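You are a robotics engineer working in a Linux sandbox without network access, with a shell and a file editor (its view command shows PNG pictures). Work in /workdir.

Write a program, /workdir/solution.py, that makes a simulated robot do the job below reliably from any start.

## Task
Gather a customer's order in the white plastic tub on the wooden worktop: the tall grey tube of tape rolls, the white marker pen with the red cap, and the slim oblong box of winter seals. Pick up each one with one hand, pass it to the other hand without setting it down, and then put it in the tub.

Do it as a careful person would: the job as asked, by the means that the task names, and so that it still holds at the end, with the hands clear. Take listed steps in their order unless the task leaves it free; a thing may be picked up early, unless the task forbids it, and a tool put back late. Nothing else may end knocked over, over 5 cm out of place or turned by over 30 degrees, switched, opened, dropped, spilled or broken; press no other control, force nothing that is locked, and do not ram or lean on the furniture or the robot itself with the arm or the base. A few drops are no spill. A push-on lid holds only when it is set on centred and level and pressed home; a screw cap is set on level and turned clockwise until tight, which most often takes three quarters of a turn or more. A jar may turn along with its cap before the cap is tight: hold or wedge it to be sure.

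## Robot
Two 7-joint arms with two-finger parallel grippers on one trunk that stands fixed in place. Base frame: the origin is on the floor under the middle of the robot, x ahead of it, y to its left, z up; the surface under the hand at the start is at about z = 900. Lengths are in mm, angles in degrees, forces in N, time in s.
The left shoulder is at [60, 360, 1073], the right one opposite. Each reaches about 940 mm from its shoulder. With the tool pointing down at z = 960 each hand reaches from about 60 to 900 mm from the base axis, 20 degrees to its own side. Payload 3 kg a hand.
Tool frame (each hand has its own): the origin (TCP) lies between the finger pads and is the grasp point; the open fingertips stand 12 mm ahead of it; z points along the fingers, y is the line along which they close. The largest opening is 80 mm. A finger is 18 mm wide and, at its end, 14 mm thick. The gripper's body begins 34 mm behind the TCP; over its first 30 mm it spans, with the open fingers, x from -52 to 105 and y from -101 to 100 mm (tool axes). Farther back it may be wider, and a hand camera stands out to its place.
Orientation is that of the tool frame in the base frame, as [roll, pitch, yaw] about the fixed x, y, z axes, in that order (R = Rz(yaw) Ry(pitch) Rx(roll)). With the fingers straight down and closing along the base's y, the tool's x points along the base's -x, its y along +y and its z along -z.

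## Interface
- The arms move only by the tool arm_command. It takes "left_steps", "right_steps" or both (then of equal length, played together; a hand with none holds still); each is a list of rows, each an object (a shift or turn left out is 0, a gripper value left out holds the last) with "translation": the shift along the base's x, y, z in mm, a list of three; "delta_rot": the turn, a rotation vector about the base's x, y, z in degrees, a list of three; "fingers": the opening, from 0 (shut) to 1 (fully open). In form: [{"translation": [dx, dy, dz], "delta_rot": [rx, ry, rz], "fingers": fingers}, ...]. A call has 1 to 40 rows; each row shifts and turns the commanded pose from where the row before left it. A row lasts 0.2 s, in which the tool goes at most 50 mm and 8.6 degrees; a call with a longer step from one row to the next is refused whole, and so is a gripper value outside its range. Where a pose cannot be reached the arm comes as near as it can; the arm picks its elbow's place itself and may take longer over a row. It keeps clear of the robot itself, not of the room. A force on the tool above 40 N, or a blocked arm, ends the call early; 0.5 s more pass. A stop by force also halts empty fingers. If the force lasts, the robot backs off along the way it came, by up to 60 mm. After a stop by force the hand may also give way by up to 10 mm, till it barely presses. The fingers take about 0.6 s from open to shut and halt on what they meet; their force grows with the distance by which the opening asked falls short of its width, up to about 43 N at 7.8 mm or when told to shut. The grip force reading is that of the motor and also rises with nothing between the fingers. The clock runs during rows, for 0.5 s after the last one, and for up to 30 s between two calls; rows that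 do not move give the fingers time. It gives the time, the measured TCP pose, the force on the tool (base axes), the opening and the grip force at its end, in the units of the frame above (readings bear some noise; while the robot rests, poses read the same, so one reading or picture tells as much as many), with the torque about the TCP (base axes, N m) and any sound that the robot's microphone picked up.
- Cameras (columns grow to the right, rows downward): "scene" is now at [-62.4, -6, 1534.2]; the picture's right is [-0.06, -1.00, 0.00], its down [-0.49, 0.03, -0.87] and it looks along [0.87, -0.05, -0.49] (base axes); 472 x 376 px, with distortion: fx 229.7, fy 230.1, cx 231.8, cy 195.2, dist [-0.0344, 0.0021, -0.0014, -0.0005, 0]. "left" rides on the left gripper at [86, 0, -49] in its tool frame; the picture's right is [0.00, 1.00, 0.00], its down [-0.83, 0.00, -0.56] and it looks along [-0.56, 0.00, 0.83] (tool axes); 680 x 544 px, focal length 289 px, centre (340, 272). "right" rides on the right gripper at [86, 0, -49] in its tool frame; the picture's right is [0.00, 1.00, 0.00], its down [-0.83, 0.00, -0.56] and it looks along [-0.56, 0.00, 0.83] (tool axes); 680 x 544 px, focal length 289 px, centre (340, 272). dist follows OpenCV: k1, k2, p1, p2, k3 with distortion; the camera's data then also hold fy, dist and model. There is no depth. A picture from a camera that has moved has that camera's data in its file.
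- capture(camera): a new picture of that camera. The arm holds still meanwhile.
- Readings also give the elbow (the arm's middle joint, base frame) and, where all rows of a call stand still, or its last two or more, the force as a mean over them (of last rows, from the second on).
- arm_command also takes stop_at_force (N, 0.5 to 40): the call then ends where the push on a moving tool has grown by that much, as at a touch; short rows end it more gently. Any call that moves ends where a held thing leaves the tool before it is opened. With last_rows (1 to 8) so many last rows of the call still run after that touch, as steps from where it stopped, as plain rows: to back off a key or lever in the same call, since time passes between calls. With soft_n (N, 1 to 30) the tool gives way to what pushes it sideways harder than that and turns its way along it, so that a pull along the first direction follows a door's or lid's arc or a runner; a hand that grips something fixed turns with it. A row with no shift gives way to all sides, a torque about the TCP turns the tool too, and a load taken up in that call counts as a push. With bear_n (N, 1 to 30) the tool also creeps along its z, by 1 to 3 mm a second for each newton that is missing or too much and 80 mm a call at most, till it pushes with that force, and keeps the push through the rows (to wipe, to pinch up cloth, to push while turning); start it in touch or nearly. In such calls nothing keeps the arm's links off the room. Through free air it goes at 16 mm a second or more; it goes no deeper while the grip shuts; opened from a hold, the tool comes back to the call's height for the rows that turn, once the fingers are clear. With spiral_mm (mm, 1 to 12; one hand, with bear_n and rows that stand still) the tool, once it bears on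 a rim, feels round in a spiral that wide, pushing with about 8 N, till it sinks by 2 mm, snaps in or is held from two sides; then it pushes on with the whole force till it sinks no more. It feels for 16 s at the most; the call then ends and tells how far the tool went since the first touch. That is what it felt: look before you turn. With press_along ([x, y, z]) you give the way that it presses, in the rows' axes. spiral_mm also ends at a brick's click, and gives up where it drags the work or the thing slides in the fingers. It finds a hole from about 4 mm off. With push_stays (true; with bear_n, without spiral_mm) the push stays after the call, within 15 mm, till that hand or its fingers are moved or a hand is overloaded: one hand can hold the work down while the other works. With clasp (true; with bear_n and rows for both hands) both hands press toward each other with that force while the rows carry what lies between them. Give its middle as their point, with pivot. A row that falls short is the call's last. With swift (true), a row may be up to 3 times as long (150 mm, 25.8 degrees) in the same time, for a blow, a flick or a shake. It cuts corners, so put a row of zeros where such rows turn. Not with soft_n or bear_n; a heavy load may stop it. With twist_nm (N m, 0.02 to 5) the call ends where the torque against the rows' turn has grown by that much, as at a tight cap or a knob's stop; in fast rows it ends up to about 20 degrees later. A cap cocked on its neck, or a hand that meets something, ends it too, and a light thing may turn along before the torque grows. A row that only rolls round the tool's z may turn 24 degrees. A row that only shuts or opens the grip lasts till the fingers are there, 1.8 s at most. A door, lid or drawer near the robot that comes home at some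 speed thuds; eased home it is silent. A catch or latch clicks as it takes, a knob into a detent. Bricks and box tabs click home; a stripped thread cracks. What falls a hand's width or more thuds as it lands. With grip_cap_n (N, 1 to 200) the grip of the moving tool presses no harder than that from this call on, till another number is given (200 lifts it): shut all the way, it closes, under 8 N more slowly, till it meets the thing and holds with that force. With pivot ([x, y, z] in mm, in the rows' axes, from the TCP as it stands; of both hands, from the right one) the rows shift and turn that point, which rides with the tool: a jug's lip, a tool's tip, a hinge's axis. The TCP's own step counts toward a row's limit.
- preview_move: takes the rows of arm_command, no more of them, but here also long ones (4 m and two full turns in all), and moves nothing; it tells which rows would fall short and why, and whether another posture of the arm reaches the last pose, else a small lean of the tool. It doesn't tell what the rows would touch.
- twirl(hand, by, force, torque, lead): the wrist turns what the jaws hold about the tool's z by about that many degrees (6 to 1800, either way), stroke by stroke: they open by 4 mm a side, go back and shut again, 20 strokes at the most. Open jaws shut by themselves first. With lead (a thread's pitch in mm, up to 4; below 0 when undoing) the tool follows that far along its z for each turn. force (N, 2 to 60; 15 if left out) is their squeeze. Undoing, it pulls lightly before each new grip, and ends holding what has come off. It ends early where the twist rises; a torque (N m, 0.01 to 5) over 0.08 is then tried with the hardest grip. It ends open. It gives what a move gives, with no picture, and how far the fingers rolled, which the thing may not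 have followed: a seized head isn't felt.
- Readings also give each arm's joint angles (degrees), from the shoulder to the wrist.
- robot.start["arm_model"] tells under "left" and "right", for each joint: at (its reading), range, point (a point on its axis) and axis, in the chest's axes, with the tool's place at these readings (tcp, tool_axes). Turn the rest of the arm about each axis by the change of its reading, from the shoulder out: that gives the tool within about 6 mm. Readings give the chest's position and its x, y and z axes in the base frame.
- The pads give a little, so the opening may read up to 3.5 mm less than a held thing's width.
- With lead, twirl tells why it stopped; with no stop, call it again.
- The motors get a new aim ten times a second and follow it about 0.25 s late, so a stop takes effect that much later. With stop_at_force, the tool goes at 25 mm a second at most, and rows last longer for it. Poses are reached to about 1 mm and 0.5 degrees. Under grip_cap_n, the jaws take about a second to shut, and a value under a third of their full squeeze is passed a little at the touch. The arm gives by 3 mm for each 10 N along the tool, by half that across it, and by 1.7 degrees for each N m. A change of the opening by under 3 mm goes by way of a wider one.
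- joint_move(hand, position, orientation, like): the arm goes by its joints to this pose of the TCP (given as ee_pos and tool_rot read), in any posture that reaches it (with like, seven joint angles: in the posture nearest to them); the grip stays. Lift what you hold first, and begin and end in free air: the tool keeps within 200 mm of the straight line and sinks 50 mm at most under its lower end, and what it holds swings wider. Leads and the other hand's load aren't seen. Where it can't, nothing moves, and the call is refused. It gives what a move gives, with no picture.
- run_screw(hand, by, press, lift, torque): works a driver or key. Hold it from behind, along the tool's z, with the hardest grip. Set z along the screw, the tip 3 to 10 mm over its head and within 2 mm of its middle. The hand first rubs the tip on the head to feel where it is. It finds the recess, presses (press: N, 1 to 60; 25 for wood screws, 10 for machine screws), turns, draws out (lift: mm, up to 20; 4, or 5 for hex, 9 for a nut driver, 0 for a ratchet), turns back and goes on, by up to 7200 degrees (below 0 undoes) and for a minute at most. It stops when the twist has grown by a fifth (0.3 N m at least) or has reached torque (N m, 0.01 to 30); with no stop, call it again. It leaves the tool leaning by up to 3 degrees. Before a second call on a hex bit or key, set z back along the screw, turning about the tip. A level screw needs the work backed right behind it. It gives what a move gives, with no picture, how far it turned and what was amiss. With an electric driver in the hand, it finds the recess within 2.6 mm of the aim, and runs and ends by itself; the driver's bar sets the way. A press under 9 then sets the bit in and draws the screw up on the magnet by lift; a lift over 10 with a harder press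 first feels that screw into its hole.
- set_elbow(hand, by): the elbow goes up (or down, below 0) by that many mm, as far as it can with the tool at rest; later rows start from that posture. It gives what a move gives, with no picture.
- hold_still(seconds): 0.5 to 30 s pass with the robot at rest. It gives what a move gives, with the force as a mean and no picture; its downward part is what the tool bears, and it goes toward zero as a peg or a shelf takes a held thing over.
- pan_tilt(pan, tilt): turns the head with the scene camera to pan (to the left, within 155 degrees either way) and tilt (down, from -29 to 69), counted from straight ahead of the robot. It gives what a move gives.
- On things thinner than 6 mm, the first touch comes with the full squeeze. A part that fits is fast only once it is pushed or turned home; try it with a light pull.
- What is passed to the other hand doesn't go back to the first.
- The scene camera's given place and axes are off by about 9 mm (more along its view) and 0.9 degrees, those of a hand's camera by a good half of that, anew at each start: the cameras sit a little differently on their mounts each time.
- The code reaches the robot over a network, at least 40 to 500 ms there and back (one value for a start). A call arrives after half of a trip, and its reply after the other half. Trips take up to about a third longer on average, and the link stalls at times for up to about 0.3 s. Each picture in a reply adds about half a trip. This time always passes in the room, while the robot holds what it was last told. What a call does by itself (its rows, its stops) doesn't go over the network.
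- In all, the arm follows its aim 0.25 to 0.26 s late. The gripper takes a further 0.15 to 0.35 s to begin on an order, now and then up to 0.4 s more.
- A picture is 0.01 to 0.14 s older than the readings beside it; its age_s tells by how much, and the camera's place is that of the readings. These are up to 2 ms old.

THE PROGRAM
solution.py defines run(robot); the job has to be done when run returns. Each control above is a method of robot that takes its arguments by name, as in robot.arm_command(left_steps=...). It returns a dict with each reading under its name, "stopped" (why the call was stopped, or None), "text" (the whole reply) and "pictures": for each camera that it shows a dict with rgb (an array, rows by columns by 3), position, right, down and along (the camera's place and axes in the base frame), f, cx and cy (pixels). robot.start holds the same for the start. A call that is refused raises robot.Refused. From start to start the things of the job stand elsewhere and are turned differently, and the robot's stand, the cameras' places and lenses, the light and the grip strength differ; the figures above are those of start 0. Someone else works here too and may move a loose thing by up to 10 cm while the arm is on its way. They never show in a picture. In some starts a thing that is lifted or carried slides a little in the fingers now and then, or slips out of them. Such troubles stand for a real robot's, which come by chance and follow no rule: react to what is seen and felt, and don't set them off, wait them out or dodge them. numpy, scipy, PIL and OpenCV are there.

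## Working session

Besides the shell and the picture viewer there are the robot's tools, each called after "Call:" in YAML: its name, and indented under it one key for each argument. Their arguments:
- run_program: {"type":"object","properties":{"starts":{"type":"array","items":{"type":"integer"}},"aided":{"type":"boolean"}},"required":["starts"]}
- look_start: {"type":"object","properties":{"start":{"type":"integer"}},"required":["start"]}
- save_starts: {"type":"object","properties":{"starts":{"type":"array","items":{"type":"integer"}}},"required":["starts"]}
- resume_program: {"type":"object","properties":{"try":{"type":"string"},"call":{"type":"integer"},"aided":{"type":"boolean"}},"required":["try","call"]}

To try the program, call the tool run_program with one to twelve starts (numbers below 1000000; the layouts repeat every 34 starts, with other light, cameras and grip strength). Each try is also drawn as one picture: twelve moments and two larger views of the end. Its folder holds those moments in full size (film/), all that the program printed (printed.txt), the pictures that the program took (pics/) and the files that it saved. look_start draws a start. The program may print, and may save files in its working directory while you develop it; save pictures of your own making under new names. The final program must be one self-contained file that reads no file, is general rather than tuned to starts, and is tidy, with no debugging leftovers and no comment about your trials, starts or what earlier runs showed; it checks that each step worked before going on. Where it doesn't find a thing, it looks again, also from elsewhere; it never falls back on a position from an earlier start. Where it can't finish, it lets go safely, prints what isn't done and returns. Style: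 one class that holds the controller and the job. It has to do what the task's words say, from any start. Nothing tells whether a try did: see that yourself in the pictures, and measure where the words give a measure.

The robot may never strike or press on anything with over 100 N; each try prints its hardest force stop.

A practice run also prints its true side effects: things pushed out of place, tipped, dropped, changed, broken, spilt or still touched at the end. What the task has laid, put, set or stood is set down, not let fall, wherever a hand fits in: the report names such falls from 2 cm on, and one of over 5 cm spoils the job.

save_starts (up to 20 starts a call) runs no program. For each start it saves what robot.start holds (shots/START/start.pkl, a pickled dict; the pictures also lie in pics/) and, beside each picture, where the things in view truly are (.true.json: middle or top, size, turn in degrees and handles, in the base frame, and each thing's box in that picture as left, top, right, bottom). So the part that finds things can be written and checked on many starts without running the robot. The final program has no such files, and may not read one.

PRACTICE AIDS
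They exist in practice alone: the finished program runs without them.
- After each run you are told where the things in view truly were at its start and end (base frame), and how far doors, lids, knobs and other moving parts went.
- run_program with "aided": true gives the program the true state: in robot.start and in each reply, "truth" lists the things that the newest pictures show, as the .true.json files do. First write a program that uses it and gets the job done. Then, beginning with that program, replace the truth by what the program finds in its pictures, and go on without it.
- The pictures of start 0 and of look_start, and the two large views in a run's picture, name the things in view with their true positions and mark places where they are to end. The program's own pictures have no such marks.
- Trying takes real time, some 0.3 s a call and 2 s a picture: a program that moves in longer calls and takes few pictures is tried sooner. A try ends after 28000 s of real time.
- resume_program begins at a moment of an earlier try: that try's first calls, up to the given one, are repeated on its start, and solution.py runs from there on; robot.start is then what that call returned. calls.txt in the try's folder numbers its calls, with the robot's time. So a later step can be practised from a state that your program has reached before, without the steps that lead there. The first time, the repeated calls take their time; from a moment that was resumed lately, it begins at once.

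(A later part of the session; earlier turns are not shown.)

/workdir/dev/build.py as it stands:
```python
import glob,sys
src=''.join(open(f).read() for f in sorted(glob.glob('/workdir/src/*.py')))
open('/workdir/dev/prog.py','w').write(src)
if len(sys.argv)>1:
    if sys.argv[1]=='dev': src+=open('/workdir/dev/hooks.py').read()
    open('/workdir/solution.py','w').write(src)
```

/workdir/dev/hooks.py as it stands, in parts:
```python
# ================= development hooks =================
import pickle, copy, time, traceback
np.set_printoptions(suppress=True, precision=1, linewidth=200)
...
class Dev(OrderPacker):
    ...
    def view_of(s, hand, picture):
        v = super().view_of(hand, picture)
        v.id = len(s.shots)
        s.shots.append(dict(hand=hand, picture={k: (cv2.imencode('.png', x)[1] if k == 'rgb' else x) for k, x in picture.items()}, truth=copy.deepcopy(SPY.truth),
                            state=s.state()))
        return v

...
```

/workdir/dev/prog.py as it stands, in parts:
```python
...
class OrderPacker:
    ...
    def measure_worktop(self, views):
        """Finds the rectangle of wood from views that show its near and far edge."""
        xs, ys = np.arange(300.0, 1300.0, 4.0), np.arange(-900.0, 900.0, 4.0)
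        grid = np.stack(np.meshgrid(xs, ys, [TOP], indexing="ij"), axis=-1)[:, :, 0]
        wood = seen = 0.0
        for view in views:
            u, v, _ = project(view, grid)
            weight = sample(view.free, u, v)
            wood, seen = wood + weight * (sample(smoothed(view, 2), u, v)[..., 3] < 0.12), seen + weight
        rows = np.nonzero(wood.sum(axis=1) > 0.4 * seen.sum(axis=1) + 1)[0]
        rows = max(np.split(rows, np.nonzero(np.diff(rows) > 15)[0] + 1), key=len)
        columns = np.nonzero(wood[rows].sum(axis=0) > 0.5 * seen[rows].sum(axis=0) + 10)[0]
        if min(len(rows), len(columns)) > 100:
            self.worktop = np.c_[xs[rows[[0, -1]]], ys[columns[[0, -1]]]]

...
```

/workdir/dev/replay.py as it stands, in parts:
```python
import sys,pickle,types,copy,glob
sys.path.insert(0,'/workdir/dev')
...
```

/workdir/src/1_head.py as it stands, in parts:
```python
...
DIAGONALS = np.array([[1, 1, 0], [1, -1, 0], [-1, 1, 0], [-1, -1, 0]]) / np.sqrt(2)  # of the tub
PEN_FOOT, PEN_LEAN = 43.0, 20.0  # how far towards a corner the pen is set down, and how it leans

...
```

Call:
run_program:
  starts: [23,7,9,29,28]
  aided: true

```text
start 23: the program ran to its end; ended at 6 s after 5 calls; force stops 0; side effects: none; picture: runs/009_start23/film.png
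truly, at the start (base frame, mm): tape tube middle [588.0, -392.0, 989.0], turned 136.0 degrees; white tub middle [936.0, -58.0, 955.0], turned 23.0 degrees; marker pen middle [536.0, 141.0, 909.0], turned 59.0 degrees; half-size winter seal box middle [804.0, -318.0, 930.0], turned -38.0 degrees
truly, at the end (base frame, mm): tape tube middle [588.0, -392.0, 989.0], turned 136.0 degrees; white tub middle [936.0, -58.0, 955.0], turned 23.0 degrees; marker pen middle [536.0, 141.0, 909.0], turned 59.0 degrees; half-size winter seal box middle [804.0, -318.0, 930.0], turned -38.0 degrees
n.py", line 1415, in pack
    self.survey(["tub", name])
    ~~~~~~~~~~~^^^^^^^^^^^^^^^
  File "solution.py", line 1591, in f
    try: return getattr(OrderPacker, k)(s, *a, **kw)
                ~~~~~~~~~~~~~~~~~~~~~~~^^^^^^^^^^^^^
  File "solution.py", line 1252, in survey
    views = [self.look(hand) for hand in OTHER]
             ~~~~~~~~~^^^^^^
  File "solution.py", line 524, in look
    return self.view_of(hand, self.robot.capture(camera=hand)["pictures"][hand])
           ~~~~~~~~~~~~^^^^^^^^^^^^^^^^^^^^^^^^^^^^^^^^^^^^^^^^^^^^^^^^^^^^^^^^^
  File "solution.py", line 1519, in view_of
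    v = super().view_of(hand, picture)
  File "solution.py", line 510, in view_of
    low, high = self.worktop or ((550, -400), (950, 400))
                ^^^^^^^^^^^^^^^^^^^^^^^^^^^^^^^^^^^^^^^^^
ValueError: The truth value of an array with more than one element is ambiguous. Use a.any() or a.all()

time 4.9 pics 1 calls 5 cpu 2

start 7: the program ran to its end; ended at 5 s after 5 calls; force stops 0; side effects: none; picture: runs/009_start7/film.png
truly, at the start (base frame, mm): tape tube middle [640.0, -226.0, 989.0], turned 33.0 degrees; white tub middle [741.0, 371.0, 955.0], turned 173.0 degrees; marker pen middle [578.0, -107.0, 909.0], turned -117.0 degrees; half-size winter seal box middle [866.0, -152.0, 930.0], turned -77.0 degrees
truly, at the end (base frame, mm): tape tube middle [640.0, -226.0, 989.0], turned 33.0 degrees; white tub middle [741.0, 371.0, 955.0], turned 173.0 degrees; marker pen middle [578.0, -107.0, 909.0], turned -117.0 degrees; half-size winter seal box middle [866.0, -152.0, 930.0], turned -77.0 degrees
n.py", line 1415, in pack
    self.survey(["tub", name])
    ~~~~~~~~~~~^^^^^^^^^^^^^^^
  File "solution.py", line 1591, in f
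    try: return getattr(OrderPacker, k)(s, *a, **kw)
                ~~~~~~~~~~~~~~~~~~~~~~~^^^^^^^^^^^^^
  File "solution.py", line 1252, in survey
    views = [self.look(hand) for hand in OTHER]
             ~~~~~~~~~^^^^^^
  File "solution.py", line 524, in look
    return self.view_of(hand, self.robot.capture(camera=hand)["pictures"][hand])
           ~~~~~~~~~~~~^^^^^^^^^^^^^^^^^^^^^^^^^^^^^^^^^^^^^^^^^^^^^^^^^^^^^^^^^
  File "solution.py", line 1519, in view_of
    v = super().view_of(hand, picture)
  File "solution.py", line 510, in view_of
    low, high = self.worktop or ((550, -400), (950, 400))
                ^^^^^^^^^^^^^^^^^^^^^^^^^^^^^^^^^^^^^^^^^
ValueError: The truth value of an array with more than one element is ambiguous. Use a.any() or a.all()

time 4.7 pics 1 calls 5 cpu 2

start 9: the program ran to its end; ended at 6 s after 7 calls; force stops 0; side effects: none; picture: runs/009_start9/film.png
truly, at the start (base frame, mm): tape tube middle [741.0, -341.0, 989.0], turned -73.0 degrees; white tub middle [859.0, 271.0, 955.0], turned -109.0 degrees; marker pen middle [515.0, 141.0, 909.0], turned 83.0 degrees; half-size winter seal box middle [955.0, -331.0, 930.0], turned -166.0 degrees
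truly, at the end (base frame, mm): tape tube middle [741.0, -341.0, 989.0], turned -73.0 degrees; white tub middle [859.0, 271.0, 955.0], turned -109.0 degrees; marker pen middle [515.0, 141.0, 909.0], turned 83.0 degrees; half-size winter seal box middle [955.0, -331.0, 930.0], turned -166.0 degrees
n.py", line 1415, in pack
    self.survey(["tub", name])
    ~~~~~~~~~~~^^^^^^^^^^^^^^^
  File "solution.py", line 1591, in f
    try: return getattr(OrderPacker, k)(s, *a, **kw)
                ~~~~~~~~~~~~~~~~~~~~~~~^^^^^^^^^^^^^
  File "solution.py", line 1252, in survey
    views = [self.look(hand) for hand in OTHER]
             ~~~~~~~~~^^^^^^
  File "solution.py", line 524, in look
    return self.view_of(hand, self.robot.capture(camera=hand)["pictures"][hand])
           ~~~~~~~~~~~~^^^^^^^^^^^^^^^^^^^^^^^^^^^^^^^^^^^^^^^^^^^^^^^^^^^^^^^^^
  File "solution.py", line 1519, in view_of
    v = super().view_of(hand, picture)
  File "solution.py", line 510, in view_of
    low, high = self.worktop or ((550, -400), (950, 400))
                ^^^^^^^^^^^^^^^^^^^^^^^^^^^^^^^^^^^^^^^^^
ValueError: The truth value of an array with more than one element is ambiguous. Use a.any() or a.all()

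time 6.0 pics 1 calls 7 cpu 3

start 29: the program ran to its end; ended at 9 s after 9 calls; force stops 0; side effects: none; picture: runs/009_start29/film.png
truly, at the start (base frame, mm): tape tube middle [774.0, -60.0, 989.0], turned 126.0 degrees; white tub middle [909.0, 172.0, 955.0], turned -83.0 degrees; marker pen middle [550.0, -225.0, 909.0], turned 100.0 degrees; half-size winter seal box middle [925.0, -333.0, 930.0], turned -71.0 degrees
truly, at the end (base frame, mm): tape tube middle [774.0, -60.0, 989.0], turned 126.0 degrees; white tub middle [909.0, 172.0, 955.0], turned -83.0 degrees; marker pen middle [550.0, -225.0, 909.0], turned 100.0 degrees; half-size winter seal box middle [925.0, -333.0, 930.0], turned -71.0 degrees
n.py", line 1415, in pack
    self.survey(["tub", name])
    ~~~~~~~~~~~^^^^^^^^^^^^^^^
  File "solution.py", line 1591, in f
    try: return getattr(OrderPacker, k)(s, *a, **kw)
                ~~~~~~~~~~~~~~~~~~~~~~~^^^^^^^^^^^^^
  File "solution.py", line 1252, in survey
    views = [self.look(hand) for hand in OTHER]
             ~~~~~~~~~^^^^^^
  File "solution.py", line 524, in look
    return self.view_of(hand, self.robot.capture(camera=hand)["pictures"][hand])
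           ~~~~~~~~~~~~^^^^^^^^^^^^^^^^^^^^^^^^^^^^^^^^^^^^^^^^^^^^^^^^^^^^^^^^^
  File "solution.py", line 1519, in view_of
    v = super().view_of(hand, picture)
  File "solution.py", line 510, in view_of
    low, high = self.worktop or ((550, -400), (950, 400))
                ^^^^^^^^^^^^^^^^^^^^^^^^^^^^^^^^^^^^^^^^^
ValueError: The truth value of an array with more than one element is ambiguous. Use a.any() or a.all()

time 8.6 pics 1 calls 9 cpu 4

start 28: the program ran to its end; ended at 5 s after 5 calls; force stops 0; side effects: none; picture: runs/009_start28/film.png
truly, at the start (base frame, mm): tape tube middle [717.0, -5.0, 989.0], turned -6.0 degrees; white tub middle [883.0, 223.0, 955.0], turned -111.0 degrees; marker pen middle [599.0, 242.0, 909.0], turned 79.0 degrees; half-size winter seal box middle [921.0, -225.0, 930.0], turned 102.0 degrees
truly, at the end (base frame, mm): tape tube middle [717.0, -5.0, 989.0], turned -6.0 degrees; white tub middle [883.0, 223.0, 955.0], turned -111.0 degrees; marker pen middle [599.0, 242.0, 909.0], turned 79.0 degrees; half-size winter seal box middle [921.0, -225.0, 930.0], turned 102.0 degrees
n.py", line 1415, in pack
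    self.survey(["tub", name])
    ~~~~~~~~~~~^^^^^^^^^^^^^^^
  File "solution.py", line 1591, in f
    try: return getattr(OrderPacker, k)(s, *a, **kw)
                ~~~~~~~~~~~~~~~~~~~~~~~^^^^^^^^^^^^^
  File "solution.py", line 1252, in survey
    views = [self.look(hand) for hand in OTHER]
             ~~~~~~~~~^^^^^^
  File "solution.py", line 524, in look
    return self.view_of(hand, self.robot.capture(camera=hand)["pictures"][hand])
           ~~~~~~~~~~~~^^^^^^^^^^^^^^^^^^^^^^^^^^^^^^^^^^^^^^^^^^^^^^^^^^^^^^^^^
  File "solution.py", line 1519, in view_of
    v = super().view_of(hand, picture)
  File "solution.py", line 510, in view_of
    low, high = self.worktop or ((550, -400), (950, 400))
                ^^^^^^^^^^^^^^^^^^^^^^^^^^^^^^^^^^^^^^^^^
ValueError: The truth value of an array with more than one element is ambiguous. Use a.any() or a.all()

time 4.6 pics 1 calls 5 cpu 2
```

```bash
cd /workdir && sed -i 's/self.worktop = np.c_\[xs\[rows\[\[0, -1\]\]\], ys\[columns\[\[0, -1\]\]\]\]/self.worktop = [np.array([xs[rows[end]], ys[columns[end]]]) for end in (0, -1)]/' src/3_see.py && grep -n "self.worktop = " src/3_see.py && python3 dev/build.py dev; python3 -m pyflakes dev/prog.py 2>&1 | head
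```

```text
12:        self.worktop = None  # its least and greatest x and y
210:            self.worktop = [np.array([xs[rows[end]], ys[columns[end]]]) for end in (0, -1)]
python3.13: No module named pyflakes
```

Call:
run_program:
  starts: [23]
  aided: true

```text
start 23: the program ran to its end; ended at 6 s after 6 calls; force stops 0; side effects: none; picture: runs/010_start23/film.png
truly, at the start (base frame, mm): tape tube middle [588.0, -392.0, 989.0], turned 136.0 degrees; white tub middle [936.0, -58.0, 955.0], turned 23.0 degrees; marker pen middle [536.0, 141.0, 909.0], turned 59.0 degrees; half-size winter seal box middle [804.0, -318.0, 930.0], turned -38.0 degrees
truly, at the end (base frame, mm): tape tube middle [588.0, -392.0, 989.0], turned 136.0 degrees; white tub middle [936.0, -58.0, 955.0], turned 23.0 degrees; marker pen middle [536.0, 141.0, 909.0], turned 59.0 degrees; half-size winter seal box middle [804.0, -318.0, 930.0], turned -38.0 degrees
Traceback (most recent call last):
  File "solution.py", line 1604, in run
    P.do_job()
    ~~~~~~~~^^
  File "solution.py", line 1453, in do_job
    self.pack(name)
    ~~~~~~~~~^^^^^^
  File "solution.py", line 1418, in pack
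    self.pick(name)
    ~~~~~~~~~^^^^^^
  File "solution.py", line 1591, in f
    try: return getattr(OrderPacker, k)(s, *a, **kw)
                ~~~~~~~~~~~~~~~~~~~~~~~^^^^^^^^^^^^^
  File "solution.py", line 1286, in pick
    grasp, put = self.plan_packing(name)
                 ~~~~~~~~~~~~~~~~~^^^^^^
  File "solution.py", line 1576, in plan_packing
    g, p = super().plan_packing(name)
           ~~~~~~~~~~~~~~~~~~~~^^^^^^
  File "solution.py", line 933, in plan_packing
    tub, trial = self.places["tub"], copy(self)
                                     ~~~~^^^^^^
TypeError: 'module' object is not callable. Did you mean: 'copy.copy(...)'?

time 4.9 pics 2 calls 6 cpu 10
```

```bash
cd /workdir && sed -i 's/^import pickle, copy, time, traceback/import pickle, time, traceback\nfrom copy import deepcopy/; s/copy\.deepcopy/deepcopy/g' dev/hooks.py && sed -i 's/^import sys,pickle,types,copy,glob/import sys,pickle,types,glob\nfrom copy import deepcopy/; s/copy\.deepcopy/deepcopy/g' dev/replay.py && python3 dev/build.py dev
```

```text
(no output)
```

Call:
run_program:
  starts: [23]
  aided: true

```text
start 23: the program ran to its end; ended at 337 s after 144 calls; force stops 0; side effects: none; picture: runs/011_start23/film.png
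truly, at the start (base frame, mm): tape tube middle [588.0, -392.0, 989.0], turned 136.0 degrees; white tub middle [936.0, -58.0, 955.0], turned 23.0 degrees; marker pen middle [536.0, 141.0, 909.0], turned 59.0 degrees; half-size winter seal box middle [804.0, -318.0, 930.0], turned -38.0 degrees
truly, at the end (base frame, mm): tape tube middle [899.0, -71.0, 993.0], turned -146.0 degrees; white tub middle [936.0, -58.0, 955.0], turned 23.0 degrees; marker pen middle [905.0, -129.0, 964.0], turned 49.0 degrees; half-size winter seal box middle [902.0, -21.0, 966.0], turned -154.0 degrees
truly, parts that move: top drawer slides from 0 (shut) to 475 (open) mm: 0 at the start, 0 to 0 on the way, 0 at the end; second drawer slides from 0 (shut) to 475 (open) mm: 0 at the start, 0 to 0 on the way, 0 at the end; right stock cupboard door turns from 0 (shut) to 108 (open) degrees: 0 at the start, 0 to 0 on the way, 0 at the end
All three things were passed and are in the tub.
time 336.0 pics 36 calls 144 cpu 155
```

```bash
cd /workdir && grep -vE "    try|  near|  fit" runs/011_start23/log.txt | cut -c1-170
```

```text
   0.0 c0   == survey
   4.9 c6   search tub [2, 3] q0.53 s0.69 [ 933.9  -54.9 1008. ] err [-2.1  3.1  0. ] 2
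   4.9 c6   search tube [2, 3] q0.57 s0.50 [ 584.7 -389.6  989. ] err [-3.3  2.4  0. ] 0
   4.9 c6   search pen [2, 3] q0.62 s0.89 [530.7 145.8 909. ] err [-5.3  4.8  0. ] 0 BIG
   4.9 c6   search box [2, 3] q0.64 s1.00 [ 805.4 -315.2  930. ] err [1.4 2.8 0. ] 0
   4.9 c6   == pick tube
   4.9 c6   packing tube left 6.2 6.2 [-42.2 -14.3  -2.2  -1.4  -7.   32.6  13.3   8.5]
  53.9 c15  gap left 0 -> 51.9 F [0.2, -0.2, -0.8] at [ 590.1 -394.4 1064.7]
  55.3 c17  hold True change [-2.7 -0.4 -0.8] [ 0.3 -2.6 -0.3]
  55.3 c17  == hand_over
  55.3 c17  plan_pass 1.7 [ 701.5 -132.9  985.9] [ -0.3 -76.3 -64.7] [ 642.3 -269.2  975.2] [ 40.7  77.7 -48. ]
  71.8 c23  hold True change [-0.7 -0.  -1.1] [-0.1  1.3 -0. ]
  78.3 c27  hold True change [ 1.2 -0.1  2.3] [-0.2  1.2  0. ]
  81.5 c30  hold True change [-0.3  0.   0.4] [-0.   0.2 -0.1]
  85.8 c31  gap right 0 -> 52.2 F [-0.9, 0.2, 0.8] at [ 639.2 -268.   981. ]
  87.2 c32  gap left 76 -> 76.0 F [-0.4, -0.5, 0.4] at [ 700.9 -132.   987.3]
  89.5 c33  == put
  95.8 c35  plan_put tube right 5.4 [-37.4 -14.7  -2.9  -0.9 150.  -36.6  16.    8.7]
 109.8 c41  hold True change [-1.6  0.5 -1.3] [ 0.4  1.5 -0.2]
 109.8 c41  plan_put tube right 5.4 [-39.5 -14.2  -2.3  -0.6 151.  -36.8  16.4   8.2]
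 122.7 c43  STOP stopped in row 8 (right hand): the force on the tool changed by as much as was asked; the commanded pose now l [[1.0, -0.2, -0.3]]
 128.0 c46  gap right 76 -> 76.3 F [0.5, -0.3, -0.3] at [ 892.9  -72.3 1067.8]
 131.4 c50  in tub tube [14, 15] q0.27 s0.73 [900.4 -69.5 993.2] err [1.4 1.5 0.2] 1 180 [904.0, 1082.0]
 131.4 c50  == pick pen
 131.4 c50  packing pen left 0.1 5.2 [-15.1 -49.9  -9.1 -15.3  42.4  32.7  11.1  20.1]
 166.0 c59  gap left 0 -> 19.0 F [-0.8, 0.1, 0.3] at [554.6 178.1 915.5]
 167.4 c61  hold True change [2.2 0.1 3.8] [ 0.1 -2.5 -0.4]
 167.4 c61  == hand_over
 167.4 c61  plan_pass 2.2 [669.9 140.  967.9] [  0.8 -53.6 -84.4] [692.5  45.3 994.7] [ 13.1  67.5 -72.6]
 177.5 c67  hold True change [-2.9  0.5 -4.7] [-0.1  3.4  0.3]
 183.7 c71  hold True change [ 3.9 -0.5  0.2] [0.1 0.1 0.3]
 187.4 c72  gap right 0 -> 16.1 F [-1.6, -0.7, 0.2] at [ 690.1   53.4 1004.3]
 188.8 c73  gap left 43 -> 42.8 F [-0.7, 0.3, 0.3] at [669.5 142.9 969. ]
 190.4 c74  == put
 200.3 c80  plan_put pen right 4.2 [-10.7 -47.8 -11.  -14.5 175.2  50.3  12.9   3.1]
 213.3 c86  hold True change [-3.6 -0.5  2.4] [ 0.2  1.1 -0.2]
 213.3 c86  plan_put pen right 3.2 [-12.5 -47.2  -9.8 -14.5 174.5  51.1  12.9   6.5]
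 227.6 c90  STOP stopped in row 7 (right hand): the force on the tool changed by as much as was asked; the commanded pose now l [[0.4, 1.1, 1.5]]
 230.6 c92  gap right 40 -> 39.9 F [0.3, 0.1, -0.2] at [ 903.  -140.8 1022.5]
 234.7 c96  in tub pen [24, 25] q0.48 s0.29 [ 907.6 -131.   965.5] err [ 2.6 -2.   1.5] -7 118 [901.0, 1027.0]
 234.7 c96  == pick box
 234.7 c96  packing box right 0.0 9.5 [-32.4  31.9 -21.1   4.7   9.5  16.8  10.6   8. ]
 259.8 c105 gap right 0 -> 17.4 F [0.0, -0.3, 1.1] at [ 774.4 -292.3  940.1]
 261.2 c107 hold True change [-2.4  1.6  0.1] [0.  1.6 0.5]
 261.2 c107 == hand_over
 261.2 c107 plan_pass 2.8 [ 665.5    4.  1044.6] [ 16.9 -10.3 -98. ] [ 696.2   81.7 1007.8] [-29.8 -95.4  -2.8]
 276.3 c113 hold True change [ 0.2 -0.9  0.8] [-0.   0.1 -0.2]
 281.7 c117 hold True change [ 0.  -0.2  0.3] [-0.2 -0.3 -0.1]
 285.2 c118 gap left 0 -> 16.4 F [1.5, 0.2, 0.4] at [ 696.1   86.  1006.1]
 286.6 c119 gap right 40 -> 40.4 F [-1.2, 0.6, -0.5] at [ 664.1    5.9 1042.9]
 288.3 c120 == put
 292.3 c122 plan_put box left 8.0 [ -38.9   32.6  -22.1   -0.8 -157.2  -23.8   10.    16.5]
 306.6 c128 hold True change [ 1.3  0.2 -2.5] [-0.1 -0.7  0.1]
 306.6 c128 plan_put box left 7.1 [ -34.9   35.   -22.4   -0.3 -159.5  -22.9   10.    11.8]
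 321.4 c132 STOP stopped in row 9 (left hand): the force on the tool changed by as much as was asked; the commanded pose now li [[-0.4, 0.6, 0.4]]
 324.4 c134 gap left 41 -> 41.0 F [-0.3, -0.2, 0.3] at [ 859.7  -22.9 1023.4]
 327.5 c138 in tub box [34, 35] q0.44 s0.43 [908.6 -22.9 966.6] err [ 6.6 -1.9  0.6] 56 90 [904.0, 1029.0]
 327.5 c138 == check_result
 327.5 c138 == survey
 336.0 c144 search tube [36, 37] none
 336.0 c144 search pen [36, 37] none
 336.0 c144 search box [36, 37] none
```

View /workdir/runs/011_start23/film.png

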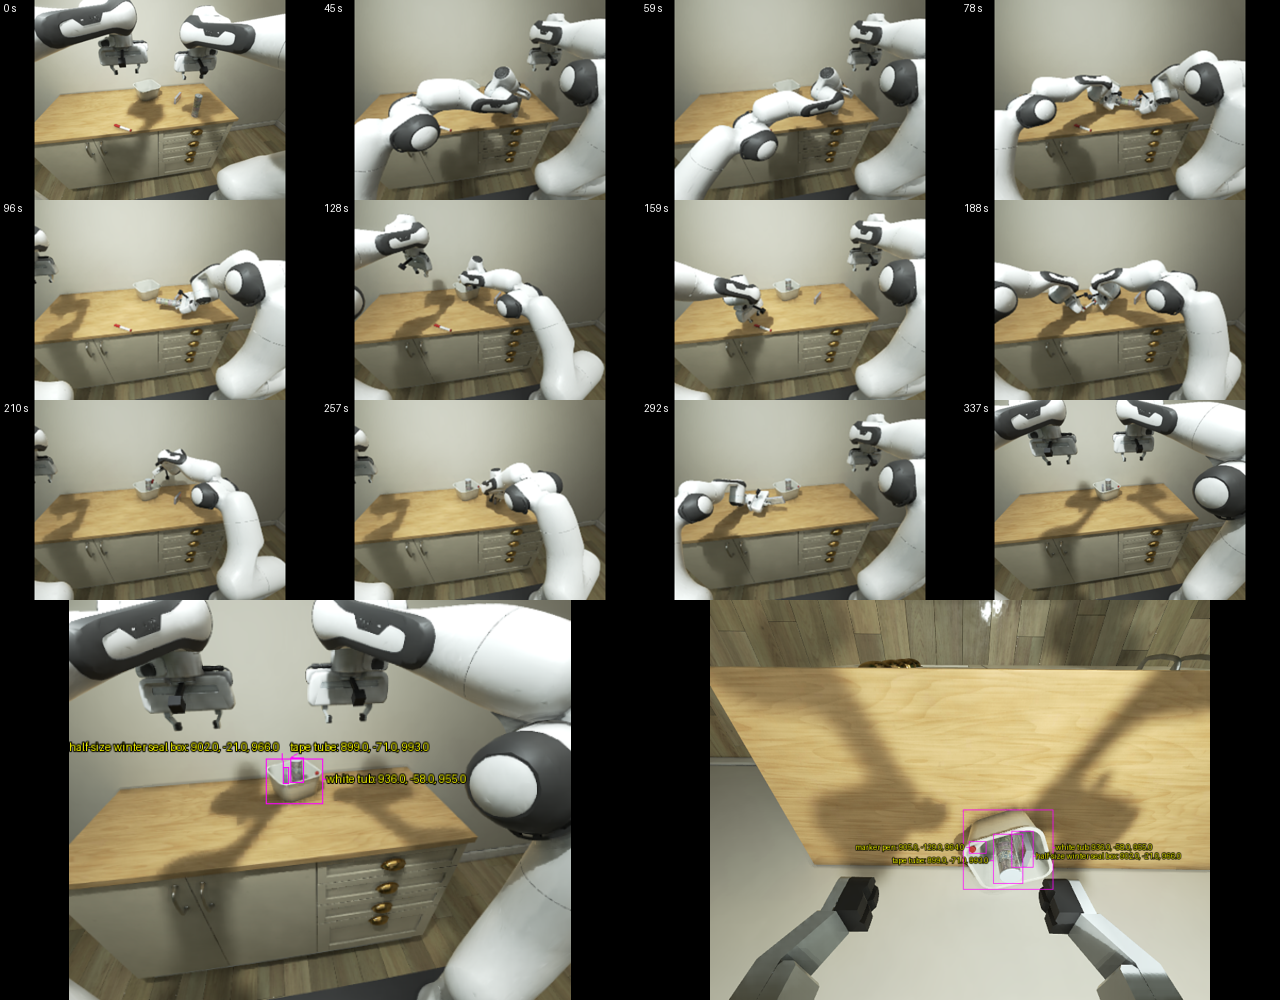

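Call:
run_program:
  starts: [7,9,29,28,25,21]
  aided: true

```text
start 7: the program ran to its end; ended at 1405 s after 587 calls; force stops 0; side effects: none; picture: runs/012_start7/film.png
truly, at the start (base frame, mm): tape tube middle [640.0, -226.0, 989.0], turned 33.0 degrees; white tub middle [741.0, 371.0, 955.0], turned 173.0 degrees; marker pen middle [578.0, -107.0, 909.0], turned -117.0 degrees; half-size winter seal box middle [866.0, -152.0, 930.0], turned -77.0 degrees
truly, at the end (base frame, mm): tape tube middle [780.0, 402.0, 993.0], turned 153.0 degrees; white tub middle [741.0, 371.0, 955.0], turned 173.0 degrees; marker pen middle [705.0, 351.0, 937.0], turned -151.0 degrees; half-size winter seal box middle [724.0, 409.0, 966.0], turned -139.0 degrees
truly, parts that move: top drawer slides from 0 (shut) to 475 (open) mm: 0 at the start, 0 to 0 on the way, 0 at the end; second drawer slides from 0 (shut) to 475 (open) mm: 0 at the start, 0 to 0 on the way, 0 at the end
Setback with the pen: the pen slipped out.
Setback with the pen: the pen slipped out.
Setback with the pen: the pen has slid to the fingertips.
Setback with the pen: the pen has slid to the fingertips.
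Setback with the pen: the pen slipped out.
Setback with the box: the box slipped out.
Setback with the tube: something has been moved.
Setback with the tube: something has been moved.
Setback with the tube: something has been moved.
Setback with the tube: the tube cannot be taken and put in the tub from where it is.
Setback with the tube: the tube cannot be taken and put in the tub from where it is.
Setback with the tube: the tube cannot be taken and put in the tub from where it is.
Setback with the tube: something has been moved.
Setback with the tube: the tube cannot be taken and put in the tub from where it is.
Not done: the tube is not in the tub.
time 1403.9 pics 133 calls 587 cpu 686

start 9: the program ran to its end; ended at 280 s after 151 calls; force stops 0; side effects: none; picture: runs/012_start9/film.png
truly, at the start (base frame, mm): tape tube middle [741.0, -341.0, 989.0], turned -73.0 degrees; white tub middle [859.0, 271.0, 955.0], turned -109.0 degrees; marker pen middle [515.0, 141.0, 909.0], turned 83.0 degrees; half-size winter seal box middle [955.0, -331.0, 930.0], turned -166.0 degrees
truly, at the end (base frame, mm): tape tube middle [913.0, 288.0, 993.0], turned 55.0 degrees; white tub middle [859.0, 271.0, 955.0], turned -108.0 degrees; marker pen middle [784.0, 236.0, 963.0], turned 25.0 degrees; half-size winter seal box middle [828.0, 310.0, 966.0], turned -131.0 degrees
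truly, parts that move: top drawer slides from 0 (shut) to 475 (open) mm: 0 at the start, 0 to 0 on the way, 0 at the end; second drawer slides from 0 (shut) to 475 (open) mm: 0 at the start, 0 to 0 on the way, 0 at the end; right stock cupboard door turns from 0 (shut) to 108 (open) degrees: 0 at the start, 0 to 0 on the way, 0 at the end
All three things were passed and are in the tub.
time 280.0 pics 38 calls 151 cpu 85

start 29: the program ran to its end; ended at 347 s after 167 calls; force stops 0; side effects: none; picture: runs/012_start29/film.png
truly, at the start (base frame, mm): tape tube middle [774.0, -60.0, 989.0], turned 126.0 degrees; white tub middle [909.0, 172.0, 955.0], turned -83.0 degrees; marker pen middle [550.0, -225.0, 909.0], turned 100.0 degrees; half-size winter seal box middle [925.0, -333.0, 930.0], turned -71.0 degrees
truly, at the end (base frame, mm): tape tube middle [920.0, 165.0, 993.0], turned -132.0 degrees; white tub middle [909.0, 172.0, 955.0], turned -83.0 degrees; marker pen middle [851.0, 227.0, 965.0], turned -42.0 degrees; half-size winter seal box middle [875.0, 118.0, 966.0], turned -79.0 degrees
truly, parts that move: top drawer slides from 0 (shut) to 475 (open) mm: 0 at the start, 0 to 0 on the way, 0 at the end; second drawer slides from 0 (shut) to 475 (open) mm: 0 at the start, 0 to 0 on the way, 0 at the end
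All three things were passed and are in the tub.
time 345.6 pics 34 calls 167 cpu 89

start 28: the program ran to its end; ended at 330 s after 151 calls; force stops 0; side effects: marker was dropped, not set down; marker pen was let fall 6 cm into its place; picture: runs/012_start28/film.png
truly, at the start (base frame, mm): tape tube middle [717.0, -5.0, 989.0], turned -6.0 degrees; white tub middle [883.0, 223.0, 955.0], turned -111.0 degrees; marker pen middle [599.0, 242.0, 909.0], turned 79.0 degrees; half-size winter seal box middle [921.0, -225.0, 930.0], turned 102.0 degrees
truly, at the end (base frame, mm): tape tube middle [933.0, 232.0, 993.0], turned 9.0 degrees; white tub middle [883.0, 223.0, 955.0], turned -111.0 degrees; marker pen middle [871.0, 212.0, 912.0], turned -131.0 degrees; half-size winter seal box middle [844.0, 260.0, 970.0], turned -63.0 degrees
truly, parts that move: top drawer slides from 0 (shut) to 475 (open) mm: 0 at the start, 0 to 0 on the way, 0 at the end; second drawer slides from 0 (shut) to 475 (open) mm: 0 at the start, 0 to 0 on the way, 0 at the end; right stock cupboard door turns from 0 (shut) to 108 (open) degrees: 0 at the start, 0 to 0 on the way, 0 at the end
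All three things were passed and are in the tub.
time 328.4 pics 36 calls 151 cpu 86

start 25: the program ran to its end; ended at 308 s after 152 calls; force stops 0; side effects: marker pen was let fall 3 cm into its place; picture: runs/012_start25/film.png
truly, at the start (base frame, mm): tape tube middle [581.0, -136.0, 989.0], turned -175.0 degrees; white tub middle [798.0, 331.0, 955.0], turned 84.0 degrees; marker pen middle [631.0, -6.0, 909.0], turned 146.0 degrees; half-size winter seal box middle [662.0, -216.0, 930.0], turned 78.0 degrees
truly, at the end (base frame, mm): tape tube middle [846.0, 359.0, 993.0], turned -171.0 degrees; white tub middle [798.0, 331.0, 955.0], turned 84.0 degrees; marker pen middle [776.0, 300.0, 931.0], turned -135.0 degrees; half-size winter seal box middle [761.0, 374.0, 966.0], turned -101.0 degrees
truly, parts that move: top drawer slides from 0 (shut) to 475 (open) mm: 0 at the start, 0 to 0 on the way, 0 at the end; second drawer slides from 0 (shut) to 475 (open) mm: 0 at the start, 0 to 0 on the way, 0 at the end
All three things were passed and are in the tub.
time 307.1 pics 36 calls 152 cpu 87

start 21: the program ran to its end; ended at 378 s after 150 calls; force stops 0; side effects: none; picture: runs/012_start21/film.png
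truly, at the start (base frame, mm): tape tube middle [736.0, -73.0, 989.0], turned -176.0 degrees; white tub middle [774.0, 124.0, 955.0], turned -43.0 degrees; marker pen middle [555.0, -15.0, 909.0], turned -135.0 degrees; half-size winter seal box middle [695.0, -146.0, 930.0], turned -174.0 degrees
truly, at the end (base frame, mm): tape tube middle [837.0, 128.0, 993.0], turned 160.0 degrees; white tub middle [774.0, 124.0, 955.0], turned -43.0 degrees; marker pen middle [746.0, 120.0, 913.0], turned 162.0 degrees; half-size winter seal box middle [767.0, 165.0, 966.0], turned -160.0 degrees
truly, parts that move: top drawer slides from 0 (shut) to 475 (open) mm: 0 at the start, 0 to 0 on the way, 0 at the end; second drawer slides from 0 (shut) to 475 (open) mm: 0 at the start, 0 to 0 on the way, 0 at the end
All three things were passed and are in the tub.
time 375.9 pics 36 calls 150 cpu 87
```

```bash
cd /workdir && sed -i 's/^PEN_FOOT, PEN_LEAN = 43.0, 20.0/PEN_FOOT, PEN_LEAN = 74.0, 14.0/' src/1_head.py; grep -vE "    try|  near|  fit (tub|box|tube) " runs/012_start7/log.txt | cut -c1-150 | sed -n 22,175p
```

```text
 111.1 c42  STOP stopped in row 4 (left hand): the force on the tool changed by as much as was asked; the commanded pose now li [[-0.2, -0.3, 0.6]]
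 116.6 c45  gap left 76 -> 76.0 F [0.0, -0.5, 0.8] at [ 771.9  401.2 1060. ]
 119.6 c49  in tub tube [12, 13] q0.25 s0.92 [779.2 399.9 993.3] err [ 0.2 -2.1  0.3] 1 180 [904.0, 1082.0]
 119.6 c49  == pick pen
 119.6 c49  packing pen right 0.0 0.1 [-33.  -26.8 -15.4 -11.4  33.7  -0.4  17.8   3.2]
 137.8 c54    fit pen [14] q0.85 s1.00 err [4.2 3.8 0. ] -1
 145.8 c58  gap right 0 -> 16.0 F [0.1, -0.1, 1.3] at [600.3 -67.4 916.1]
 147.2 c60    fit pen [15] q0.87 s0.74 err [ 5.9  7.6 -1.3] -1 BIG
 147.2 c60    fit pen [15] q0.88 s0.74 err [ 5.8  7.8 -3.4] -0 BIG
 147.2 c60  hold True change [-6.2 -0.4  3.5] [-0.1  3.2  0.7]
 147.2 c60  == hand_over
 147.2 c60  plan_pass 2.6 [ 694.5 -164.7  990. ] [  1.3  40.4 -91.5] [ 691.2  -81.3 1009.1] [  3.2 -94.1 -33.6]
 154.1 c62  STOP stopped in row 16 (right hand): the held thing left the tool; the commanded pose is now the measured one [[0.3, 0.0, -0.6]]
 155.3 c63  !! hand_over RuntimeError('the pen slipped out')
 155.3 c63  == survey
 165.3 c73  search tube [16, 17] q0.48 s0.34 [901.5 440.9 926. ] err [122.5  38.9 -67. ] 90 BIG
 165.3 c73  search pen [16, 17] q0.86 s1.00 [613.4 -99.1 909. ] err [ 4.4 -1.1  0. ] -1
 165.3 c73  == pick pen
 165.3 c73  packing pen right 0.1 0.1 [-24.8  33.2 -13.   14.9 -49.   -1.   16.8   1.6]
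 202.2 c78    fit pen [18] q0.94 s1.00 err [ 5.8 -1.   0. ] -0
 208.6 c81  gap right 0 -> 16.1 F [0.2, 1.3, 0.1] at [ 654.1 -101.   915.9]
 210.0 c82  !! pick RuntimeError('the pen slipped out')
 210.0 c82  == survey
 218.3 c90  search pen [19, 20] q0.87 s1.00 [618.  -98.2 909. ] err [ 5.  -1.2  0. ] -0
 218.3 c90  == pick pen
 218.3 c90  packing pen right 0.0 0.1 [-33.4 -25.6 -15.  -11.6  30.5  -1.2  16.6  -1.6]
 255.6 c95    fit pen [21] q0.95 s1.00 err [ 5.6 -1.   0. ] 0
 263.5 c99  gap right 0 -> 16.0 F [-0.9, -0.8, 0.1] at [659.4 -99.2 915.8]
 264.9 c101   fit pen [22] q0.93 s0.76 err [ 7.2 -1.5 -7.2] -0 BIG
 264.9 c101   fit pen [22] q0.95 s0.76 err [14.4 -1.7 -4.9] -0 BIG
 264.9 c101 hold True change [-2.6  0.1  6.2] [-0.1 -0.9 -0.1]
 264.9 c101 == set_down
 270.2 c103 STOP stopped in row 9 (right hand): the force on the tool changed by as much as was asked; the commanded pose now l [[0.5, -0.4, -0.5]]
 273.2 c105 gap right 38 -> 38.2 F [0.3, -1.0, 0.2] at [659.7 -99.3 923.1]
 276.4 c107 !! pick RuntimeError('the pen has slid to the fingertips')
 276.4 c107 == survey
 282.8 c113 search pen [23, 24] q0.87 s1.00 [618.5 -97.7 909. ] err [ 3.5 -1.7  0. ] -0
 282.8 c113 == pick pen
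 282.8 c113 packing pen right 0.0 0.1 [-25.2  32.4 -13.   15.  -46.3  -0.9  17.7   1.7]
 319.7 c118   fit pen [25] q0.96 s1.00 err [ 5.7 -1.6  0. ] -0
 327.2 c122 gap right 0 -> 16.2 F [0.4, -0.1, -0.1] at [661.2 -98.5 915.5]
 328.6 c124   fit pen [26] q0.92 s0.76 err [ 7.8 -1.1 -8. ] -0 BIG
 328.6 c124   fit pen [26] q0.85 s0.83 err [ 12.7  -1.1 -12.5] 0 BIG
 328.6 c124 hold True change [-3.4  0.1  7.7] [ 0.   0.5 -0.2]
 328.6 c124 == set_down
 338.7 c129 gap right 40 -> 40.1 F [-0.5, -0.5, -0.9] at [663.6 -99.8 914.2]
 342.2 c131 !! pick RuntimeError('the pen has slid to the fingertips')
 342.2 c131 == survey
 352.2 c141 search pen [27, 28] q0.86 s1.00 [621.2 -98.2 909. ] err [ 4.2 -1.2  0. ] -0
 352.2 c141 == pick pen
 352.2 c141 packing pen right 0.0 0.1 [-27.8  32.3 -11.5  15.7 -50.1  -0.6  17.    0.6]
 389.1 c146   fit pen [29] q0.96 s1.00 err [ 5.8 -1.1  0. ] 0
 396.7 c150 gap right 0 -> 16.1 F [-0.4, -0.5, 0.5] at [ 662.9 -100.   915.1]
 398.1 c152   fit pen [30] q0.90 s0.74 err [10.5 -1.2 -2.4] -0 BIG
 398.1 c152   fit pen [30] q0.94 s0.75 err [14.4 -1.1 -5.8] -0 BIG
 398.1 c152 hold True change [-5.   0.5  2.3] [-0.1  2.   0.4]
 398.1 c152 == hand_over
 398.1 c152 plan_pass 2.0 [734.3 -12.9 973.7] [ -8.9  58.4 -80.7] [ 704.4   60.6 1008.1] [ 34.6 -80.3 -48.5]
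 404.1 c154 STOP stopped in row 11 (right hand): the held thing left the tool; the commanded pose is now the measured one [[0.5, -0.5, -0.8]]
 405.4 c155 !! hand_over RuntimeError('the pen slipped out')
 405.4 c155 == survey
 412.6 c161 search pen [31, 32] q0.74 s1.00 [665.4 -28.  909. ] err [ 4.4 -3.   1. ] 0
 412.6 c161 == pick pen
 412.6 c161 packing pen right 0.1 0.1 [-32.4 -26.6 -14.5 -12.5  38.9   0.4  17.7   0.5]
 452.6 c168   fit pen [33] q0.91 s1.00 err [ 5.  -3.5  1. ] -0
 460.1 c172 gap right 0 -> 15.9 F [0.3, -0.7, 0.2] at [700.8 -50.1 915.6]
 461.4 c174   fit pen [34] q0.97 s0.73 err [ 9.3 -6.6 -4. ] -1 BIG
 461.4 c174   fit pen [34] q0.99 s0.76 err [13.  -8.7 -5. ] -1 BIG
 461.4 c174 hold True change [-5.4 -0.4  3.8] [-0.2  0.9  0.6]
 461.4 c174 == hand_over
 461.4 c174 plan_pass 2.1 [ 691.6   -2.2 1000.2] [-13.8  57.4 -80.7] [ 682.6   77.8 1032.4] [  8.9 -86.6 -49.2]
 471.3 c180   fit pen [35, 36] q0.79 s0.87 err [  0.2 -10.1  -6.1] -2 BIG
 471.3 c180   fit pen [35, 36] q0.79 s0.87 err [  0.1 -10.   -6.1] -2 BIG
 471.3 c180 hold True change [-1.3  0.2 -2.2] [-0.1  0.1  0.1]
 476.9 c184   fit pen [37, 38] q0.85 s0.86 err [ 0.4 -8.3 -5.3] -1 BIG
 476.9 c184   fit pen [37, 38] q0.84 s0.87 err [ 0.5 -8.1 -5.1] -1 BIG
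 476.9 c184 hold True change [1.9 0.4 0.5] [ 0.1  0.1 -0.2]
 480.9 c185 gap left 0 -> 17.5 F [3.2, -0.6, 0.5] at [ 681.1   77.7 1032.6]
 482.3 c186 gap right 40 -> 39.8 F [-1.0, 0.2, -0.6] at [ 690.5   -2.8 1000.3]
 484.0 c187 == put
 490.0 c189 plan_put pen left 1.2 [-35.1 -26.7 -14.3  -9.7  50.8   0.2  18.5  -0.1]
 503.5 c197   fit pen [39, 40] q0.39 s0.63 err [ 3.8  1.4 -4.8] 3
 503.5 c197   fit pen [39, 40] q0.39 s0.62 err [ 4.2  1.3 -3.9] 4
 503.5 c197 hold True change [-1.5  0.5 -4.3] [ 0.2 -0.   0.1]
 503.5 c197 plan_put pen left 1.8 [-31.8 -19.9 -14.   -9.   62.4  -0.8  17.4   1.2]
 511.4 c201   fit pen [41, 42] q0.43 s0.65 err [ 3.2  1.7 -4.3] 2
 511.4 c201   fit pen [41, 42] q0.43 s0.65 err [ 3.2  1.7 -4.2] 2
 511.4 c201 hold True change [-0.6  0.1 -0.3] [0.1 0.3 0.1]
 511.4 c201 plan_put pen left 1.1 [-32.3 -19.5 -14.1 -10.1  70.4  -0.6  17.3   1.1]
 527.4 c205 STOP stopped in row 10 (left hand): the force on the tool changed by as much as was asked; the commanded pose now l [[-0.1, 0.5, -0.1]]
 530.4 c207 gap left 42 -> 41.4 F [-0.1, 0.7, 0.0] at [ 680.8  329.2 1007.7]
 533.6 c211 in tub pen [43, 44] none 89 [903.0, 972.0]
 533.6 c211 == pick box
 533.6 c211 packing box right 1.2 0.0 [22.9  1.8 -0.7 -0.1  8.7  0.9 17.6  1.5]
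 568.3 c220 gap right 0 -> 17.4 F [0.2, -0.3, 0.8] at [ 874.3 -185.3  940.1]
 569.8 c222 hold True change [-2.5 -0.5  3. ] [-0.   4.9 -0.3]
 569.8 c222 == hand_over
 569.8 c222 plan_pass 3.8 [ 632.2 -205.9 1050.4] [ 18.7  10.1 -97.7] [ 663.5 -130.9 1030.8] [-35.6 -93.1   8.2]
 583.0 c228 hold True change [ 2.3  0.1 -5.1] [-0.  -2.3 -0.2]
 589.2 c232 hold True change [ 0.5 -0.2  0.5] [-0.1  0.3  0.1]
 593.6 c233 gap left 0 -> 17.4 F [-1.3, 2.1, 0.9] at [ 664.6 -132.5 1039.1]
 595.0 c234 gap right 41 -> 41.4 F [0.2, 0.2, -1.3] at [ 634.7 -205.5 1050.2]
 596.6 c235 == put
 600.6 c237 plan_put box left 0.0 [21.1  2.8 -0.6 -0.1  8.2  0.8 17.1  2. ]
 605.8 c239 STOP stopped in row 12 (left hand): the held thing left the tool; the commanded pose is now the measured one [[-0.4, 0.8, 1.1]]
 607.1 c240 !! put RuntimeError('the box slipped out')
 607.1 c240 == survey
 614.4 c246 search pen [51, 52] none
 614.4 c246 search box [51, 52] q0.55 s1.00 [761.5 -35.6 909. ] err [ 8.5 -2.6  0. ] -0 BIG
 614.4 c246 == pick box
 614.4 c246 packing box right 0.1 0.0 [-18.2  39.4  -2.   -0.9  21.3   1.1  17.3   1.4]
 655.3 c255 gap right 0 -> 58.6 F [0.6, -0.9, -0.4] at [743.  -64.8 916. ]
 656.9 c257 hold True change [-1.1 -0.9  1.7] [ 0.1 -0.8 -0.1]
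 656.9 c257 == hand_over
 656.9 c257 plan_pass 5.9 [663.7 -87.1 990.2] [-32.4  64.2 -69.5] [ 690.7  -15.3 1018.3] [-34.1 -83.1 -44. ]
 663.7 c260 set_elbow right 25.7902622432307 [-8.5, 34.3, 27.0, 91.6, 32.3, 70.4, -71.2]
 668.0 c264 hold True change [ 2.1  0.9 -2.1] [ 0.   1.2 -0.8]
 674.3 c268 hold True change [ 0.6  0.1 -0.3] [ 0.3 -0.   0.4]
 677.8 c269 gap left 0 -> 17.6 F [-0.6, -0.4, -0.5] at [ 690.8  -19.3 1014.6]
 679.2 c270 gap right 83 -> 80.0 F [-1.1, -0.1, -0.8] at [665.2 -87.8 987.3]
 680.8 c271 == put
 685.7 c273 plan_put box left 0.4 [-18.5  39.7  -1.7  -0.8  22.9   1.1  17.4   1.2]
 703.3 c279 hold True change [ 1.4  0.9 -1.9] [-0.2 -0.5  0.1]
 703.3 c279 plan_put box left 0.3 [-19.1  39.3  -1.   -0.5  23.9   1.2  17.4   0.8]
 715.9 c281 STOP stopped in row 7 (left hand): the force on the tool changed by as much as was asked; the commanded pose now li [[0.9, -0.1, 0.6]]
 720.6 c284 gap left 41 -> 41.6 F [-0.1, -0.1, 0.2] at [ 720.2  407.6 1010.4]
 723.8 c288 in tub box [61, 62] q0.30 s0.89 [725.9 409.4 967.6] err [1.9 0.4 1.6] -4 90 [904.0, 1029.0]
 723.8 c288 == check_result
 723.8 c288 == look_into_tub
 753.1 c297 in tub pen [63, 64] q0.45 s0.85 [708.  351.8 934.2] err [ 3.   0.8 -2.8] 0 89 [903.0, 972.0]
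 753.1 c297 == survey
 764.9 c303 search pen [65, 66] none
 764.9 c303 search box [65, 66] none
 764.9 c303 == pick tube
 764.9 c303 packing tube left 9.6 16.6 [-15.7 -50.7  -5.6  -6.8 -22.6  49.7  10.5   4.9]
 801.0 c312 !! pick RuntimeError('something has been moved')
 801.0 c312 == survey
 815.9 c322 search tube [68, 69] q0.41 s0.34 [904.5 463.4 926. ] err [124.5  61.4 -67. ] 90 BIG
 815.9 c322 search pen [68, 69] none
 815.9 c322 search box [68, 69] none
 815.9 c322 == pick tube
 815.9 c322 packing tube left 9.9 16.3 [-19.  -51.2  -4.1  -7.  -20.7  48.7  11.    5.2]
 849.6 c331 !! pick RuntimeError('something has been moved')
 849.6 c331 == survey
 863.9 c339 search tube [71, 72] q0.48 s0.38 [902.7 441.3 926. ] err [122.7  39.3 -67. ] 90 BIG
 863.9 c339 search pen [71, 72] none
 863.9 c339 search box [71, 72] none
 863.9 c339 == pick tube
 863.9 c339 packing tube left 13.4 16.6 [-12.8 -49.1  -5.9  -6.6  -1.   44.6  11.6   5.2]
 895.2 c348 !! pick RuntimeError('something has been moved')
 895.2 c348 == survey
 907.8 c356 search tube [74, 75] none
 907.8 c356 search pen [74, 75] q0.42 s0.39 [943.4 483.2 909. ] err [238.4 132.2 -28. ] 54 BIG
 907.8 c356 search box [74, 75] none
```

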